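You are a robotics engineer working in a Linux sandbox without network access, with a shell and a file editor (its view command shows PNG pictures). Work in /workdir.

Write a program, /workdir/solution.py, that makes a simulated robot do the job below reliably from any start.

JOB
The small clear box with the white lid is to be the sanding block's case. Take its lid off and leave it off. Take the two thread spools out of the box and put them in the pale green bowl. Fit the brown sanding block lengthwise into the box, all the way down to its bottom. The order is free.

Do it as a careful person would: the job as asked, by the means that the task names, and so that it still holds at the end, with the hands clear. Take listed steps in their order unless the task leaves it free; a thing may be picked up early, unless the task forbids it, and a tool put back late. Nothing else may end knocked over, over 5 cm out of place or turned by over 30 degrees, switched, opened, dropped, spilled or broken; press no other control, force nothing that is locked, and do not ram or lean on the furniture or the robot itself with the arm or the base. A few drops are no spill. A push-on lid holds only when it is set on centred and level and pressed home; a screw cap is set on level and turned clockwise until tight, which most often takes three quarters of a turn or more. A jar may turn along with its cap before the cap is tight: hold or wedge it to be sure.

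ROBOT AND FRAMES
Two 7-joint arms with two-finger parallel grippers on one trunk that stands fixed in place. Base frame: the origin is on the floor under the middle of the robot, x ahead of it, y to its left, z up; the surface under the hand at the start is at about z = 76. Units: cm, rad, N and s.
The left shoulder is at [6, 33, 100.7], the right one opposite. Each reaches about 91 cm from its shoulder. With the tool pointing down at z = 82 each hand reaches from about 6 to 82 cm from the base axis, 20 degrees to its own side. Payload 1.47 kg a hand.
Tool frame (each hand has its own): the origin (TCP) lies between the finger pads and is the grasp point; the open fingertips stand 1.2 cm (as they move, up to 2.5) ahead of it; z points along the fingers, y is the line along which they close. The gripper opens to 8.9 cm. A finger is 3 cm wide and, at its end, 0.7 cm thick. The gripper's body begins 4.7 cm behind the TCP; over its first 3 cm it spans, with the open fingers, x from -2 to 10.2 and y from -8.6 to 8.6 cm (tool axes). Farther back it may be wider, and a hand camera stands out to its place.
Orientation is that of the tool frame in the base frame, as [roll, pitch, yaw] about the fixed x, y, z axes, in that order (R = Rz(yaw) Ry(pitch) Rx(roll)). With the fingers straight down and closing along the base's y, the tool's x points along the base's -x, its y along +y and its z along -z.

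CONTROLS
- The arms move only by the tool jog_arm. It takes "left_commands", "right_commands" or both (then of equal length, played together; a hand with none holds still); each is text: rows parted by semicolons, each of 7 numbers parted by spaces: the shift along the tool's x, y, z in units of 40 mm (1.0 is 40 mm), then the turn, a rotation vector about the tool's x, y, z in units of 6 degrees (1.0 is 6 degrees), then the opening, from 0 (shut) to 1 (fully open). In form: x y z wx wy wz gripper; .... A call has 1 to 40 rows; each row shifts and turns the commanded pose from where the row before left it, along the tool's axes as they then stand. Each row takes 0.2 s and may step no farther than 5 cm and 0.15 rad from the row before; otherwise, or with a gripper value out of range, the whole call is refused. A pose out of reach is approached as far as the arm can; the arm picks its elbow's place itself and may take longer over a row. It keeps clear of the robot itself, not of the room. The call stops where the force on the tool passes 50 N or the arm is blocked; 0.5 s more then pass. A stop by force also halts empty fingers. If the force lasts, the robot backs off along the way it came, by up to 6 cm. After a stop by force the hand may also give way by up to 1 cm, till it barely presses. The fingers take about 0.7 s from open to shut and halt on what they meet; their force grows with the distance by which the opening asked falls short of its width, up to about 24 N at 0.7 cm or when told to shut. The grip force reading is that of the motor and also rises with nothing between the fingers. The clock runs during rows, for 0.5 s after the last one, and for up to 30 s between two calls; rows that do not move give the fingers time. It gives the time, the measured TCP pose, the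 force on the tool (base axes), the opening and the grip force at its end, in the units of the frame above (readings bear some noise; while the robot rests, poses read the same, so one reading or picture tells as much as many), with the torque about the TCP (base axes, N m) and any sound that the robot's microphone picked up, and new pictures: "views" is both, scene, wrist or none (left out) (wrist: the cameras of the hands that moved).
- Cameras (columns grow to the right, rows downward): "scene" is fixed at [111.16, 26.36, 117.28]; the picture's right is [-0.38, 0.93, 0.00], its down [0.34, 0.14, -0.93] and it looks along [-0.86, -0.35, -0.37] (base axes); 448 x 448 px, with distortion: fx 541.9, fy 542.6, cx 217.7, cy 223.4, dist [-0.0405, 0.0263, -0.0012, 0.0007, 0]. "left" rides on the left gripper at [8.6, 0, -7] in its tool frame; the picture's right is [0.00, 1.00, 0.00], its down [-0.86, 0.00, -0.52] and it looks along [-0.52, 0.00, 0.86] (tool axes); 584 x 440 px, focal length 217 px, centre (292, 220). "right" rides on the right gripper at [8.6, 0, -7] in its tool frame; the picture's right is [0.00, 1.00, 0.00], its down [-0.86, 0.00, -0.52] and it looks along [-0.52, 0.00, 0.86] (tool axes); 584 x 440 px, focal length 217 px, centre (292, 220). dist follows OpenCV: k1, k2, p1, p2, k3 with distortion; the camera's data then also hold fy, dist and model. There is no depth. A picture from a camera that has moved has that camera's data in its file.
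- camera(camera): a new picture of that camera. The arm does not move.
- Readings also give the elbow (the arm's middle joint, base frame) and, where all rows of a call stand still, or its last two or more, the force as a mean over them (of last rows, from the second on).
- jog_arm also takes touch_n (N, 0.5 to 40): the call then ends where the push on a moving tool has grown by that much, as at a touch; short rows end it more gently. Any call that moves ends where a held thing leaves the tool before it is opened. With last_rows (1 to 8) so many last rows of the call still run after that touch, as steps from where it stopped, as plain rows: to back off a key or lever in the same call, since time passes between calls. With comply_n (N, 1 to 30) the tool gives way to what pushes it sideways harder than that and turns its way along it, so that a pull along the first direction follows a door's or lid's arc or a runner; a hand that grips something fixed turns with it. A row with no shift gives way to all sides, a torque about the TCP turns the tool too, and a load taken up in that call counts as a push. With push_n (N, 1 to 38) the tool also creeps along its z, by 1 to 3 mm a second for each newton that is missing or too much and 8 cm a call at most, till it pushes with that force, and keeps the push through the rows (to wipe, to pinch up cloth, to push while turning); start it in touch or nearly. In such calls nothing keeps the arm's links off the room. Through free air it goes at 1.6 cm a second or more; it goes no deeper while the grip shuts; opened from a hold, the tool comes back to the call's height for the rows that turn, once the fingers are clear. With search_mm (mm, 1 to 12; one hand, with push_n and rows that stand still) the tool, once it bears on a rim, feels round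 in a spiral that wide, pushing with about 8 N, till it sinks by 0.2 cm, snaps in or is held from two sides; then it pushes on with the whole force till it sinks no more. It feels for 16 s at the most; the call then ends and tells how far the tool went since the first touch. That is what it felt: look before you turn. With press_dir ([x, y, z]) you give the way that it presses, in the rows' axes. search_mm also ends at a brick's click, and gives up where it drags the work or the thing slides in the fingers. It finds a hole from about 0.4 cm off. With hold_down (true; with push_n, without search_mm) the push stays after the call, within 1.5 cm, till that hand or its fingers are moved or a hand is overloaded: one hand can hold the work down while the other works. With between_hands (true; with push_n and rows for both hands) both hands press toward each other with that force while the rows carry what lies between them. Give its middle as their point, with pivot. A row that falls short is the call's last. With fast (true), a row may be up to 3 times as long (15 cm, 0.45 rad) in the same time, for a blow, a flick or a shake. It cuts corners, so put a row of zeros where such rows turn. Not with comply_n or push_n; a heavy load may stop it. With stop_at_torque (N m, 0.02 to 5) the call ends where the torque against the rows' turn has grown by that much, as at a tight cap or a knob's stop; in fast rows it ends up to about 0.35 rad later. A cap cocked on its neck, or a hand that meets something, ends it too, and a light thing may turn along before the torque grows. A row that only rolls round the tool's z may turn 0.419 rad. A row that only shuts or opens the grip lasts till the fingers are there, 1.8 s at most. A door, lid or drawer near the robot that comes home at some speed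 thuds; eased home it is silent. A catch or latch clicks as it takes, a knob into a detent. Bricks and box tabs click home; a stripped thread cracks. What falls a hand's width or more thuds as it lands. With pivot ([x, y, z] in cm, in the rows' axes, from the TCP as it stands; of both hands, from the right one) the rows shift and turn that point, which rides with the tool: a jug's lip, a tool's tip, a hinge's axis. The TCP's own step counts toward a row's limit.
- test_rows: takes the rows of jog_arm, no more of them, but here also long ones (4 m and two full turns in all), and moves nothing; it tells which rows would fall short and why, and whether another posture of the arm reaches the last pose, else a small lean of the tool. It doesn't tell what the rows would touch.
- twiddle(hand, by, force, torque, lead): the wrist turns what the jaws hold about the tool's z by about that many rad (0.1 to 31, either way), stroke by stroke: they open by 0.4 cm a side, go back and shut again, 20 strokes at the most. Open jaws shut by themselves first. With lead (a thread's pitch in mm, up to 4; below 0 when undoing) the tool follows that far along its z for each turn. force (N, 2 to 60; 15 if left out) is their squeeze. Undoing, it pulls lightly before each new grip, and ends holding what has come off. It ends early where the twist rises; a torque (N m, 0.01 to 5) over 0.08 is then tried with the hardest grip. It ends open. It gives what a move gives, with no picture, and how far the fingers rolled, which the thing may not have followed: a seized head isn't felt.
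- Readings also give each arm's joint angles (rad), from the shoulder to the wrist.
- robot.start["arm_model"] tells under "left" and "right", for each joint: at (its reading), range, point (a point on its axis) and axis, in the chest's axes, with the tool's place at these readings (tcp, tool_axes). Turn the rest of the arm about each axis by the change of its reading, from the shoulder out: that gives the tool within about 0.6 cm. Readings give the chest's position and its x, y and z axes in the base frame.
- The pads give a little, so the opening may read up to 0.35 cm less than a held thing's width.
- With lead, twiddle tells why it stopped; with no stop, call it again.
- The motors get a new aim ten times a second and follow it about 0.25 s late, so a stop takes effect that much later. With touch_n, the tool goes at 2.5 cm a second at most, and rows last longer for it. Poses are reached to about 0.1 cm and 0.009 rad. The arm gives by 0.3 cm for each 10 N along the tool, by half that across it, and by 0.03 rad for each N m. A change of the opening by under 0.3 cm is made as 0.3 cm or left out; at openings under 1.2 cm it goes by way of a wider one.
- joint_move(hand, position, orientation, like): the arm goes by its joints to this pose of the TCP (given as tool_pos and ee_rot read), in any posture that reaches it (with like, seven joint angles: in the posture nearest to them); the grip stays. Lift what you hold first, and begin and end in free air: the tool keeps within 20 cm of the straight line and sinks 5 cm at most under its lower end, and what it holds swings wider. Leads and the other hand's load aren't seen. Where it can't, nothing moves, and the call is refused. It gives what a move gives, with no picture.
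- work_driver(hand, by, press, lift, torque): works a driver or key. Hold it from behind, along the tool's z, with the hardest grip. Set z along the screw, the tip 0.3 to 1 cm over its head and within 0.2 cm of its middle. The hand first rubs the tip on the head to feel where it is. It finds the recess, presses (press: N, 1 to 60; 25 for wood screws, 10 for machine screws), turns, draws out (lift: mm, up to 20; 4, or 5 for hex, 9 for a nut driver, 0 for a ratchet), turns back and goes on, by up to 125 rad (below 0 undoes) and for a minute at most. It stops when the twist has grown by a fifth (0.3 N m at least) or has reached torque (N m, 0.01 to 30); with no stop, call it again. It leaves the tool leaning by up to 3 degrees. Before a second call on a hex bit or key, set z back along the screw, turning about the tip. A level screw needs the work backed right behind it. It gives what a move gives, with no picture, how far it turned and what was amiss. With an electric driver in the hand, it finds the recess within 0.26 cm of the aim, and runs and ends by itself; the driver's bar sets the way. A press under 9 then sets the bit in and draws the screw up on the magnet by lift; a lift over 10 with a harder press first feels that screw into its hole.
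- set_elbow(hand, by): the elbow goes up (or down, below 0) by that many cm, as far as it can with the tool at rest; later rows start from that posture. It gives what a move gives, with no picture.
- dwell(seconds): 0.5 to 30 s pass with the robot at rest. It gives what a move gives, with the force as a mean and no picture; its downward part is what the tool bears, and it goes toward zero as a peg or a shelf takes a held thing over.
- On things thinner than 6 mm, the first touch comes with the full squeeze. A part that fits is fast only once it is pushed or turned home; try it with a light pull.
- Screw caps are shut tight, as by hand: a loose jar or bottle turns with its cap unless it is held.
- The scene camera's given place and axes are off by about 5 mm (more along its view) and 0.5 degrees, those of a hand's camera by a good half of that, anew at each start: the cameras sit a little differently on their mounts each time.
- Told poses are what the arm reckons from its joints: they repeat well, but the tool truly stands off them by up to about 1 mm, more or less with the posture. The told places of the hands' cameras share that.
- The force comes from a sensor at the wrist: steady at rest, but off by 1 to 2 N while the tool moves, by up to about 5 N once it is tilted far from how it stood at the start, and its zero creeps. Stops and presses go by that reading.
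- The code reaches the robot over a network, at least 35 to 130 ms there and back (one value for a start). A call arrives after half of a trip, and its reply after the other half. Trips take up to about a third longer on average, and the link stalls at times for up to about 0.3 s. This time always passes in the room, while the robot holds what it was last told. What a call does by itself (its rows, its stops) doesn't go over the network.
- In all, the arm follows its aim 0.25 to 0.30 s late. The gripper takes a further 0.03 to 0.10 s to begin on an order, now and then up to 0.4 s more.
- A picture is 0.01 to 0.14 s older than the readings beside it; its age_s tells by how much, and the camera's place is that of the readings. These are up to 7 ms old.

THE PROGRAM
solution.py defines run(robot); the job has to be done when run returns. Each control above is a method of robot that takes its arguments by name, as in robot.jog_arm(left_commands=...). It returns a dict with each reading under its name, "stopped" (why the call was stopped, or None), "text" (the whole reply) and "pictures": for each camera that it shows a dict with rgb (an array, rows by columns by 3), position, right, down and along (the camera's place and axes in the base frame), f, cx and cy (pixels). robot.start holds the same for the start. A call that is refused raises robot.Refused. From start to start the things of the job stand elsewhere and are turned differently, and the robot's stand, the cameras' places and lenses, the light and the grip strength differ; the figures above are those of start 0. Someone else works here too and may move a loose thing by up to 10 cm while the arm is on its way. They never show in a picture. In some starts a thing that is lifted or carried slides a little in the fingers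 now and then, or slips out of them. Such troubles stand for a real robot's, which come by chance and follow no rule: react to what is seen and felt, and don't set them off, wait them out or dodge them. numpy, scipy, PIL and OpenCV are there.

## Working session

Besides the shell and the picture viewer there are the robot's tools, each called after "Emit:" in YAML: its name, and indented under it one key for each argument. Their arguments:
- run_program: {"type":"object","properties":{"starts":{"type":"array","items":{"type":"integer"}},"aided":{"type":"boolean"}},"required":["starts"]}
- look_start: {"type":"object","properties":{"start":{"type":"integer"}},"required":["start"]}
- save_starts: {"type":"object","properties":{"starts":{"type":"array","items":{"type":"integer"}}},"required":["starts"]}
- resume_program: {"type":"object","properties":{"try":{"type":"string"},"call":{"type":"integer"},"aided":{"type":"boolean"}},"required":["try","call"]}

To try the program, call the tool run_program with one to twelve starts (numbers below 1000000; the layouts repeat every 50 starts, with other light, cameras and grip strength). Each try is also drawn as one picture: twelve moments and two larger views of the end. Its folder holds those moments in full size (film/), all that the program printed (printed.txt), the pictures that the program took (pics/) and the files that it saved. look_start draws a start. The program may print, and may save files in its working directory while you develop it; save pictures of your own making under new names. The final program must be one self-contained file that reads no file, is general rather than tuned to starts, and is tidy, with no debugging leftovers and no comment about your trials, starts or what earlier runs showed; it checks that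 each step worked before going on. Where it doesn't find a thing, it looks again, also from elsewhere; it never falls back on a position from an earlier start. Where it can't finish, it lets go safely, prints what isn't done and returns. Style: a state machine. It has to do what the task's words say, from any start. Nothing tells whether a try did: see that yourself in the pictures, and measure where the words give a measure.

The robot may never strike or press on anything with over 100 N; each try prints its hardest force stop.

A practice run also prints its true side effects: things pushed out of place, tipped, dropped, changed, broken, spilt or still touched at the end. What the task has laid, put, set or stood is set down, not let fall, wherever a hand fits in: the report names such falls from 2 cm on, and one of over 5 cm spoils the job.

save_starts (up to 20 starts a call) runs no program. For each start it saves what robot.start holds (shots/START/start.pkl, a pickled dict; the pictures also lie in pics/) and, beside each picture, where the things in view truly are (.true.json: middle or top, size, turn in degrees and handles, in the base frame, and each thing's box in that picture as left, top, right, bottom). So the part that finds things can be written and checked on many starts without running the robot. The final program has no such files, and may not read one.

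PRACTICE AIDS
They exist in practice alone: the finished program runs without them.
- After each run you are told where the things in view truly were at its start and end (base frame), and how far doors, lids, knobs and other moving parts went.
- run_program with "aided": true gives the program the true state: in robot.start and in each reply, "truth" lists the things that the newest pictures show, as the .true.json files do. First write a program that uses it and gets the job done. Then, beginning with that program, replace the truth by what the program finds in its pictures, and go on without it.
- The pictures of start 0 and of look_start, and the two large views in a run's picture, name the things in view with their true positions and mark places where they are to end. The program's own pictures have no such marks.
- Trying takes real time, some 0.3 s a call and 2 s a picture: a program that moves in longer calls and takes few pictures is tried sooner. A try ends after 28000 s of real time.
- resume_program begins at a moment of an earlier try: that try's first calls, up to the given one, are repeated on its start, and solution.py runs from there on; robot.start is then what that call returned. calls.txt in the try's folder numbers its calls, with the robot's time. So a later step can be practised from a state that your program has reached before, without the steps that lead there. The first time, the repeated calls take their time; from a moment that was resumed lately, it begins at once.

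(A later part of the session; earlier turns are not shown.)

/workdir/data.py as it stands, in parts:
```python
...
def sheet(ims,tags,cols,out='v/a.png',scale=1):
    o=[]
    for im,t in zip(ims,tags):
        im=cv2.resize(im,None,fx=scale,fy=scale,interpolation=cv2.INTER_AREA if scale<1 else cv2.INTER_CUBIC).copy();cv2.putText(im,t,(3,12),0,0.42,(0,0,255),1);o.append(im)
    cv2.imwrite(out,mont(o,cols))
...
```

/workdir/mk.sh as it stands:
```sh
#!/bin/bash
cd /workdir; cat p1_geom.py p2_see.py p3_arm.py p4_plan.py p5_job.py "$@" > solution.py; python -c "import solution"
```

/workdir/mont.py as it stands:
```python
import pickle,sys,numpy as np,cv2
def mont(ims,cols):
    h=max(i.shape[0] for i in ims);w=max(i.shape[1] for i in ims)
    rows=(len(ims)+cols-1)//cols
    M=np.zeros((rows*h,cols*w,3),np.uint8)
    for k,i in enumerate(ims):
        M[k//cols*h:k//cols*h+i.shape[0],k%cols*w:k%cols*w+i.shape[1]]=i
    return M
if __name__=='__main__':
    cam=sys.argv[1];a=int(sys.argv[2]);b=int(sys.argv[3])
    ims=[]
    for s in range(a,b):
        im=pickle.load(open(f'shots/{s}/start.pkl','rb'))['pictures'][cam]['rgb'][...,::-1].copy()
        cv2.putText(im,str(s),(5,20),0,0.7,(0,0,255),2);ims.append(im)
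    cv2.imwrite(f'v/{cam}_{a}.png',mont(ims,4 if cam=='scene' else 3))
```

```bash
cd /workdir && cat dev.py dev_drop.py data.py
```

```text
# ======================= development only
import pickle, time, traceback
np.set_printoptions(precision=2, suppress=True, linewidth=200)
DEV = dict(state='', n=0, log=[], truth=None)
NAMES = {'notions box': 'box', 'lid': 'lid', 'bead bowl': 'bowl', 'sanding block': 'block', 'thread spool': 'spool'}
def _things(t): return (t['things'] if isinstance(t, dict) else t) or []
def _look(self):
    r = self.link.robot.camera(camera=self.name)
    picture = r['pictures'][self.name]
    truth = [o for o in _things(r.get('truth')) if o['name'] in NAMES]
    p = self.pose
    rec = dict(picture={k: v for k, v in picture.items() if k != 'rgb'}, png=cv2.imencode('.png', picture['rgb'])[1], truth=truth, hand=self.name, pose=[*p.pos, p.yaw, p.lean, p.side], gap=self.gap, state=DEV['state'], held=self.held_width, clock=self.link.readings['clock'],
               things={k: [*v.pos, v.yaw, v.lean, v.side] for k, v in DEV['job'].things.items()})
    pickle.dump(rec, open('look%03d.pkl' % DEV['n'], 'wb')); DEV['n'] += 1
    view = View(picture, self.pose, self.gap, self.sight)
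    view.truth = truth
    return view
Hand.look = _look
def fmt(p): return 'None' if p is None else '%.1f %.1f %.1f y%.0f l%.0f s%.0f' % (*p.pos, p.yaw, p.lean, p.side)
_locate = locate
def locate(view, name, before):
    p = _locate(view, name, before)
    T = [o for o in view.truth if NAMES[o['name']] == ('spool' if name in THREADS else name)]
    t = min(T, key=lambda o: (p or before or Pose(view.eye)).apart(Pose.at(*o['centre']))) if T else None
    e = p.apart(Pose.at(*t['centre'])) if p and t else 0
    line = 'see n%d %s %s: %s | %s' % (DEV['n']-1, DEV['state'], name, fmt(p), t and (t['centre'], t['yaw'], t['tilt']))
    note(' ', line)
    if e > (1.8 if DEV['state'] == 'SURVEY' else 0.8) or (p is None and before is not None): print('!', line)
    elif p and before and p.apart(before) > 2 and DEV['state'] != 'SURVEY': print('moved %.1f' % p.apart(before), line)
    return p
_held = find_held_block
def find_held_block(view, held):
    p = _held(view, held); note('  held', fmt(held), '->', fmt(p))
    if p is None or not p.is_near(held, 0.7, 6): print('held n%d' % (DEV['n']-1), fmt(held), '->', fmt(p))
    return p
_cam = find_camera_error
def find_camera_error(view):
    e = _cam(view); note('  cam', e, view.table_colour, DEV['job'].overview.table_edge)
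    if e is None: print('cam None')
    return e
_press = Job.press
def _pressed(self, end, force):
    h = _press(self, end, force); DEV['log'].append(round(float(h), 2)); return h
Job.press = _pressed
Job.MOST_SETBACKS = 7
_step = Job.step
def _stepped(self, state):
    DEV['state'], DEV['job'] = state.name, self
    g = self.grasp
    note('%s %.0fs n%d' % (state.name, self.hand.link.readings['clock'], DEV['n']), *( [g.hand, g.pose.pos, round(g.pose.yaw), round(g.pose.lean), round(g.pose.side), g.opening, round(g.cost, 1)] if state.name in ('PUT_SPOOL', 'FIT_BLOCK', 'SET_ASIDE') else []))
    if state.name == 'SET_ASIDE': print('aside', self.target, 'direct' if g.direct else 'planned')
    if state.name == 'RECOVER':
        print('   n%d %.0fs' % (DEV['n'], self.hand.link.readings['clock']))
    return _step(self, state)
Job.step = _stepped
def note(*a):
    with open('trace.txt', 'a') as f: print(*a, file=f)
_jog = Link.jog
def _jogged(self, **a):
    s = _jog(self, **a)
    h = 'left' if 'left_commands' in a else 'right'
    L = self.readings; p = DEV['job'].hands[h].pose
    extra = {k: str(v)[:70] for k, v in L.items() if not k.startswith(('left_', 'right_', 'chest', 'left joints', 'right joints', 'stopped in')) and k not in ('text', 'pictures', 'truth', 'clock', 'arm_model') and v}
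    note('   %6.1f %s' % (L['clock'], h[0]), p.pos, '%.0f %.0f %.0f' % (p.yaw, p.lean, p.side), 'F', L[h+'_ft_force'], 'gap', L[h+'_finger_gap'], a.get('touch_n', ''), extra or '')
    return s
Link.jog = _jogged
_run = run
def run(robot):
    t0 = time.process_time()
    _run(robot)
    print('looks', DEV['n'], 'cpu %.0f' % (time.process_time()-t0), 'press', DEV['log'])

# forced drops, to practise the recoveries
import random, zlib
_go = Hand.go
_run2 = run
def run(robot):
    DEV['rng'] = random.Random(zlib.crc32(robot.start['pictures']['scene']['rgb'].tobytes()))
    DEV['drops'] = dict(DROPS)
    _run2(robot)
def _dropping(self, goal, step=3.5, touch=None):
    st, job = DEV['state'], DEV['job']
    if st in DEV['drops'] and self.held_width is not None and self.pose.apart(goal) > 4:
        if st == 'FIT_BLOCK' and abs(job.things['box'].local(goal.pos)[1]) > 3: return _go(self, goal, step, touch)
        t = DEV['rng'].uniform(*DEV['drops'].pop(st))
        p = self.pose
        _go(self, Pose(p.pos + t*(goal.pos-p.pos), p.yaw + t*(goal.yaw-p.yaw), p.lean + t*(goal.lean-p.lean) + (DEV['rng'].uniform(15, 35) if st == 'PUT_SPOOL' else 0)), step)
        print('forced drop', st, round(t, 2))
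        self.release(1.2); self.jog([[0]*6]*3); self.open(0.0)
        raise Setback('dropped')
    return _go(self, goal, step, touch)
Hand.go = _dropping
DROPS = dict(PARK_LID=(0.0, 0.55), PUT_SPOOL=(0, 1), FIT_BLOCK=(0, 1))
import pickle,glob,cv2,numpy as np,sys
from mont import mont
def load(f):
    r=pickle.load(open(f,'rb'));r['picture']['rgb']=cv2.imdecode(r.pop('png'),1);r['file']=f
    r['tag']=f.split('/')[1].replace('_start','s')+':'+f[-7:-4];return r
def files(pat): return sorted(glob.glob('runs/%s/look*.pkl'%pat))
def sheet(ims,tags,cols,out='v/a.png',scale=1):
    o=[]
    for im,t in zip(ims,tags):
        im=cv2.resize(im,None,fx=scale,fy=scale,interpolation=cv2.INTER_AREA if scale<1 else cv2.INTER_CUBIC).copy();cv2.putText(im,t,(3,12),0,0.42,(0,0,255),1);o.append(im)
    cv2.imwrite(out,mont(o,cols))
if __name__=='__main__':
    R=[load(f) for f in files(sys.argv[1])]
    if len(sys.argv)>2: R=[R[int(i)] for i in sys.argv[2:]]
    n=len(R);cols=2 if n<=4 else 3 if n<=9 else 4 if n<=16 else 5
    sheet([r['picture']['rgb'][:380,:,::-1] for r in R],[r['tag']+' '+r['state']+' '+r['hand'][0] for r in R],cols,scale=min(1,3.2/cols))
```

```bash
cd /workdir && ./mk.sh && wc -l solution.py
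```

```text
1381 solution.py
```

Emit:
run_program:
  starts: [27,28,29,30]

```text
start 27: the program ran to its end; ended at 219 s after 126 calls; force stops 0; side effects: none; picture: runs/019_start27/film.png
truly, at the start (base frame, cm): notions box middle [58.0, -10.0, 79.0], turned 0.0 degrees; thread spool middle [55.0, -10.0, 78.5], turned -90.0 degrees; bead bowl middle [53.3, 19.0, 78.6], turned -145.0 degrees; thread spool middle [61.0, -10.0, 78.5], turned -90.0 degrees; sanding block middle [65.6, 2.8, 77.5], turned 72.0 degrees; lid middle [58.0, -10.0, 81.9], turned 0.0 degrees
truly, at the end (base frame, cm): notions box middle [59.1, -9.9, 79.0], turned 1.0 degrees; thread spool middle [51.9, 19.5, 78.5], turned -6.0 degrees; bead bowl middle [53.3, 19.0, 78.6], turned -145.0 degrees; thread spool middle [55.0, 18.3, 78.5], turned -107.0 degrees; sanding block middle [59.1, -9.9, 78.6], turned 1.0 degrees; lid middle [57.8, -27.4, 77.8], turned -12.0 degrees; third clamp jaw middle [69.8, 38.4, 76.5], turned to -0.0 degrees (shut 0.0, open 34.0); spring clamp middle [70.6, 37.3, 76.5], turned 22.0 degrees; sponge middle [71.0, -67.5, 77.6]; fourth clamp jaw middle [71.5, 33.3, 76.5], turned to -0.0 degrees (shut 0.0, open 34.0)
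truly, parts that move: first clamp jaw turns from 0 (shut) to 34 (open) degrees: -0 at the start, -0 to -0 on the way, -0 at the end; second clamp jaw turns from 0 (shut) to 34 (open) degrees: -0 at the start, -0 to -0 on the way, -0 at the end; third clamp jaw turns from 0 (shut) to 34 (open) degrees: -0 at the start, -0 to -0 on the way, -0 at the end; fourth clamp jaw turns from 0 (shut) to 34 (open) degrees: -0 at the start, -0 to -0 on the way, -0 at the end; fifth clamp jaw turns from 0 (shut) to 34 (open) degrees: -0 at the start, -0 to -0 on the way, -0 at the end; glue stick slides from 0 (shut) to 60 (open) mm: 0 at the start, 0 to 0 on the way, 0 at the end; glue gun trigger turns from 0 (shut) to 17 (open) degrees: -0 at the start, -0 to -0 on the way, -0 at the end
PARK_LID: the right hand lost what it held
Done: the lid off the box; both spools in the bowl; the block down in the box

start 28: the program ran to its end; ended at 224 s after 122 calls; force stops 0; side effects: none; picture: runs/019_start28/film.png
truly, at the start (base frame, cm): notions box middle [68.0, -20.0, 79.0], turned 0.0 degrees; thread spool middle [65.0, -20.0, 78.5], turned -90.0 degrees; bead bowl middle [67.8, 15.3, 78.6], turned 23.0 degrees; thread spool middle [71.0, -20.0, 78.5], turned -90.0 degrees; sanding block middle [79.0, -4.4, 77.5], turned 25.0 degrees; lid middle [68.0, -20.0, 81.9], turned 0.0 degrees; spring clamp middle [79.3, 15.5, 76.5], turned -75.0 degrees
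truly, at the end (base frame, cm): notions box middle [68.4, -19.8, 79.0], turned 0.0 degrees; thread spool middle [69.3, 16.6, 78.5], turned -51.0 degrees; bead bowl middle [67.9, 15.3, 78.6], turned 23.0 degrees; thread spool middle [66.6, 14.4, 78.5], turned -52.0 degrees; sanding block middle [68.5, -19.8, 78.6], turned 0.0 degrees; lid middle [67.9, -37.5, 77.8], turned 0.0 degrees
truly, parts that move: first clamp jaw turns from 0 (shut) to 34 (open) degrees: -0 at the start, -0 to -0 on the way, -0 at the end; second clamp jaw turns from 0 (shut) to 34 (open) degrees: -0 at the start, -0 to -0 on the way, -0 at the end; third clamp jaw turns from 0 (shut) to 34 (open) degrees: -0 at the start, -0 to -0 on the way, -0 at the end; fourth clamp jaw turns from 0 (shut) to 34 (open) degrees: -0 at the start, -0 to -0 on the way, -0 at the end; fifth clamp jaw turns from 0 (shut) to 34 (open) degrees: -0 at the start, -0 to -0 on the way, -0 at the end; glue stick slides from 0 (shut) to 60 (open) mm: 0 at the start, 0 to 0 on the way, 0 at the end
Done: the lid off the box; both spools in the bowl; the block down in the box

start 29: the program ran to its end; ended at 1061 s after 598 calls; force stops 0; side effects: none; picture: runs/019_start29/film.png
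truly, at the start (base frame, cm): notions box middle [58.0, -10.0, 79.0], turned 0.0 degrees; thread spool middle [55.0, -10.0, 78.5], turned -90.0 degrees; bead bowl middle [49.8, 29.8, 78.6], turned 110.0 degrees; thread spool middle [61.0, -10.0, 78.5], turned -90.0 degrees; sanding block middle [53.6, 13.7, 77.5], turned 149.0 degrees; lid middle [58.0, -10.0, 81.9], turned 0.0 degrees; spring clamp middle [69.3, 25.5, 76.5], turned -75.0 degrees; fifth clamp jaw middle [70.5, 26.1, 76.5], turned to -0.0 degrees (shut 0.0, open 34.0)
truly, at the end (base frame, cm): notions box middle [58.7, -10.3, 79.0], turned -2.0 degrees; thread spool middle [51.7, 29.6, 78.8], turned 176.0 degrees; bead bowl middle [49.9, 29.8, 78.6], turned 110.0 degrees; thread spool middle [48.3, 29.9, 78.5], turned -94.0 degrees; sanding block middle [56.2, -17.8, 80.2], turned 178.0 degrees; sponge middle [71.0, -67.5, 77.6]; lid middle [58.4, -19.1, 77.8], turned -2.0 degrees
truly, parts that move: fifth clamp jaw turns from 0 (shut) to 34 (open) degrees: -0 at the start, -0 to -0 on the way, -0 at the end; first clamp jaw turns from 0 (shut) to 34 (open) degrees: -0 at the start, -0 to -0 on the way, -0 at the end; second clamp jaw turns from 0 (shut) to 34 (open) degrees: -0 at the start, -0 to -0 on the way, -0 at the end; third clamp jaw turns from 0 (shut) to 34 (open) degrees: -0 at the start, -0 to -0 on the way, -0 at the end; fourth clamp jaw turns from 0 (shut) to 34 (open) degrees: -0 at the start, -0 to -0 on the way, -0 at the end; glue stick slides from 0 (shut) to 60 (open) mm: 0 at the start, 0 to 0 on the way, 0 at the end; glue gun switch slides from 0 (shut) to 6 (open) mm: -0 at the start, -0 to -0 on the way, -0 at the end; glue gun trigger turns from 0 (shut)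 to 17 (open) degrees: -0 at the start, -0 to -0 on the way, -0 at the end
PARK_LID: the right hand lost what it held
PICK_BLOCK: the right hand lost what it held
FIT_BLOCK: the box is not where it was
FIT_BLOCK: the right hand fell short of its goal
FIT_BLOCK: the left hand fell short of its goal
SEAT_BLOCK: the block does not go down to the bottom
SEAT_BLOCK: the block does not go down to the bottom
SEAT_BLOCK: the block does not go down to the bottom
SEAT_BLOCK: the block does not go down to the bottom
SEAT_BLOCK: the block does not go down to the bottom
SEAT_BLOCK: the block does not go down to the bottom
SEAT_BLOCK: the block does not go down to the bottom
SEAT_BLOCK: the block does not go down to the bottom
SEAT_BLOCK: the block does not go down to the bottom
SEAT_BLOCK: the block does not go down to the bottom
Not done: the block down in the box

start 30: the program ran to its end; ended at 238 s after 131 calls; force stops 0; side effects: none; picture: runs/019_start30/film.png
truly, at the start (base frame, cm): notions box middle [58.0, -20.0, 79.0], turned 0.0 degrees; thread spool middle [55.0, -20.0, 78.5], turned -90.0 degrees; bead bowl middle [46.4, 15.7, 78.6], turned -19.0 degrees; thread spool middle [61.0, -20.0, 78.5], turned -90.0 degrees; sanding block middle [70.2, 7.0, 77.5], turned 6.0 degrees; lid middle [58.0, -20.0, 81.9], turned 0.0 degrees; spring clamp middle [69.3, 15.5, 76.5], turned -75.0 degrees; fifth clamp jaw middle [70.5, 16.2, 76.5], turned to -0.0 degrees (shut 0.0, open 34.0); spring clamp middle [71.3, 22.0, 76.5], turned -24.0 degrees; fourth clamp jaw middle [71.5, 23.3, 76.5], turned to -0.0 degrees (shut 0.0, open 34.0); spring clamp middle [70.6, 27.3, 76.5], turned 22.0 degrees; third clamp jaw middle [69.8, 28.4,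 76.5], turned to -0.0 degrees (shut 0.0, open 34.0); spring clamp middle [71.2, 32.9, 76.5], turned -12.0 degrees; second clamp jaw middle [71.1, 34.3, 76.5], turned to -0.0 degrees (shut 0.0, open 34.0)
truly, at the end (base frame, cm): notions box middle [58.4, -19.8, 79.0], turned 0.0 degrees; thread spool middle [45.5, 14.6, 78.5], turned -40.0 degrees; bead bowl middle [46.4, 15.7, 78.6], turned -19.0 degrees; thread spool middle [47.6, 17.2, 78.5], turned -40.0 degrees; sanding block middle [58.5, -19.8, 78.6], turned 0.0 degrees; lid middle [57.8, -39.3, 77.8], turned 0.0 degrees; spring clamp middle [71.2, 32.9, 76.5], turned -12.0 degrees
truly, parts that move: fifth clamp jaw turns from 0 (shut) to 34 (open) degrees: -0 at the start, -0 to -0 on the way, -0 at the end; fourth clamp jaw turns from 0 (shut) to 34 (open) degrees: -0 at the start, -0 to -0 on the way, -0 at the end; third clamp jaw turns from 0 (shut) to 34 (open) degrees: -0 at the start, -0 to -0 on the way, -0 at the end; second clamp jaw turns from 0 (shut) to 34 (open) degrees: -0 at the start, -0 to -0 on the way, -0 at the end; first clamp jaw turns from 0 (shut) to 34 (open) degrees: -0 at the start, -0 to -0 on the way, -0 at the end; glue stick slides from 0 (shut) to 60 (open) mm: 0 at the start, 0 to 0 on the way, 0 at the end
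Done: the lid off the box; both spools in the bowl; the block down in the box
```

View /workdir/runs/019_start29/film.png

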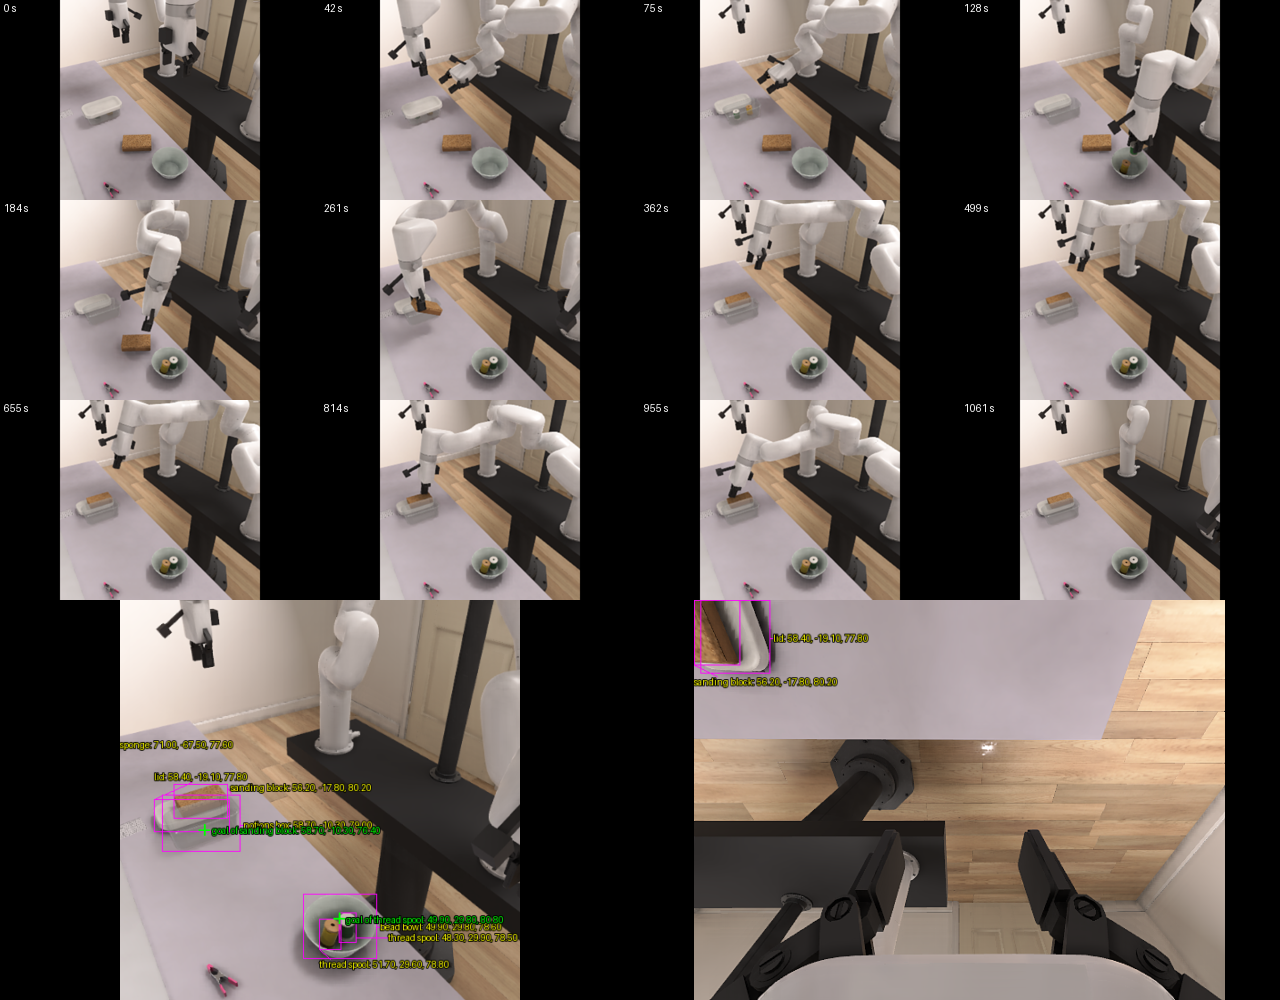

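```bash
cd /workdir && ls runs/019_start29 runs/019_start29/pics | head -150 | tr '\n' ' '; echo; sed -n 1,60p runs/019_start29/calls.txt | cut -c1-150
```

```text
runs/019_start29: calls.txt film film.png pics printed.txt solution.py  runs/019_start29/pics: 000_left.json 000_left.png 000_right.json 000_right.png 000_scene.json 000_scene.png 006_left.json 006_left.png 009_left.json 009_left.png 011_right.json 011_right.png 015_left.json 015_left.png 019_right.json 019_right.png 023_right.json 023_right.png 026_right.json 026_right.png 031_right.json 031_right.png 050_left.json 050_left.png 053_left.json 053_left.png 055_left.json 055_left.png 059_left.json 059_left.png 062_left.json 062_left.png 068_left.json 068_left.png 076_left.json 076_left.png 080_left.json 080_left.png 083_left.json 083_left.png 088_left.json 088_left.png 097_left.json 097_left.png 099_left.json 099_left.png 104_right.json 104_right.png 108_right.json 108_right.png 117_left.json 117_left.png 119_left.json 119_left.png 122_left.json 122_left.png 124_left.json 124_left.png 129_right.json 129_right.png 132_right.json 132_right.png 137_right.json 137_right.png 139_right.json 139_right.png 141_right.json 141_right.png 143_right.json 143_right.png 152_left.json 152_left.png 154_left.json 154_left.png 158_right.json 158_right.png 160_right.json 160_right.png 162_right.json 162_right.png 164_right.json 164_right.png 166_right.json 166_right.png 170_right.json 170_right.png 173_right.json 173_right.png 177_right.json 177_right.png 179_right.json 179_right.png 182_right.json 182_right.png 184_right.json 184_right.png 186_right.json 186_right.png 188_right.json 188_right.png 190_right.json 190_right.png 192_right.json 192_right.png 194_right.json 194_right.png 197_right.json 197_right.png 205_left.json 205_left.png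 207_left.json 207_left.png 209_left.json 209_left.png 211_left.json 211_left.png 213_left.json 213_left.png 216_left.json 216_left.png 219_left.json 219_left.png 224_left.json 224_left.png 229_left.json 229_left.png 235_left.json 235_left.png 238_left.json 238_left.png 242_left.json 242_left.png 244_left.json 244_left.png 246_left.json 246_left.png 248_left.json 248_left.png 255_left.json 255_left.png 257_left.json 
1 5.8 s jog_arm
2 11.6 s jog_arm
3 15.5 s jog_arm
4 15.5 s camera
5 19.5 s jog_arm
6 19.6 s camera
7 21.7 s jog_arm
8 21.8 s camera
9 23.9 s jog_arm
10 28.0 s jog_arm
11 28.1 s camera
12 33.3 s jog_arm
13 36.3 s jog_arm
14 36.3 s camera
15 42.2 s jog_arm
16 43.2 s jog_arm
17 43.2 s camera
18 47.5 s jog_arm
19 47.6 s camera
20 49.0 s jog_arm
21 51.2 s jog_arm
22 52.6 s jog_arm
23 52.6 s camera
24 54.5 s jog_arm
25 55.7 s jog_arm
26 58.2 s jog_arm
27 59.6 s jog_arm
28 62.2 s jog_arm
29 63.4 s jog_arm
30 65.5 s jog_arm
31 66.8 s jog_arm
32 67.6 s jog_arm
33 69.0 s jog_arm
34 71.0 s jog_arm
35 72.9 s jog_arm
36 75.3 s jog_arm
37 77.5 s jog_arm
38 77.5 s camera
39 80.4 s jog_arm
40 80.5 s camera
41 84.5 s jog_arm
42 84.6 s camera
43 88.0 s jog_arm
44 89.0 s jog_arm
45 89.1 s camera
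46 89.9 s jog_arm
47 92.9 s jog_arm
48 92.9 s camera
49 94.5 s jog_arm
50 96.0 s jog_arm
51 99.5 s jog_arm
52 99.5 s camera
53 100.3 s jog_arm
54 103.3 s jog_arm
55 106.1 s jog_arm
56 107.4 s jog_arm
57 109.2 s jog_arm
58 110.7 s jog_arm
59 110.8 s camera
60 114.5 s jog_arm
```

```bash
cd /workdir && cat mont.py && cat > pics.py <<'E'
import sys,glob,cv2
from data import sheet
F=sorted(f for f in glob.glob('runs/%s/pics/*.png'%sys.argv[1]) if 'scene' not in f)
if len(sys.argv)>2: F=[f for f in F if f.split('/')[-1][:3] in sys.argv[2:]]
n=len(F);cols=2 if n<=4 else 3 if n<=9 else 4 if n<=16 else 5
sheet([cv2.imread(f)[:380] for f in F],[f.split('/')[-1] for f in F],cols,scale=min(1,3.2/cols))
E
python pics.py 019_start29 050 053 055 104 137 139 141 143 152 154 158 160
```

```text
import pickle,sys,numpy as np,cv2
def mont(ims,cols):
    h=max(i.shape[0] for i in ims);w=max(i.shape[1] for i in ims)
    rows=(len(ims)+cols-1)//cols
    M=np.zeros((rows*h,cols*w,3),np.uint8)
    for k,i in enumerate(ims):
        M[k//cols*h:k//cols*h+i.shape[0],k%cols*w:k%cols*w+i.shape[1]]=i
    return M
if __name__=='__main__':
    cam=sys.argv[1];a=int(sys.argv[2]);b=int(sys.argv[3])
    ims=[]
    for s in range(a,b):
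        im=pickle.load(open(f'shots/{s}/start.pkl','rb'))['pictures'][cam]['rgb'][...,::-1].copy()
        cv2.putText(im,str(s),(5,20),0,0.7,(0,0,255),2);ims.append(im)
    cv2.imwrite(f'v/{cam}_{a}.png',mont(ims,4 if cam=='scene' else 3))
```

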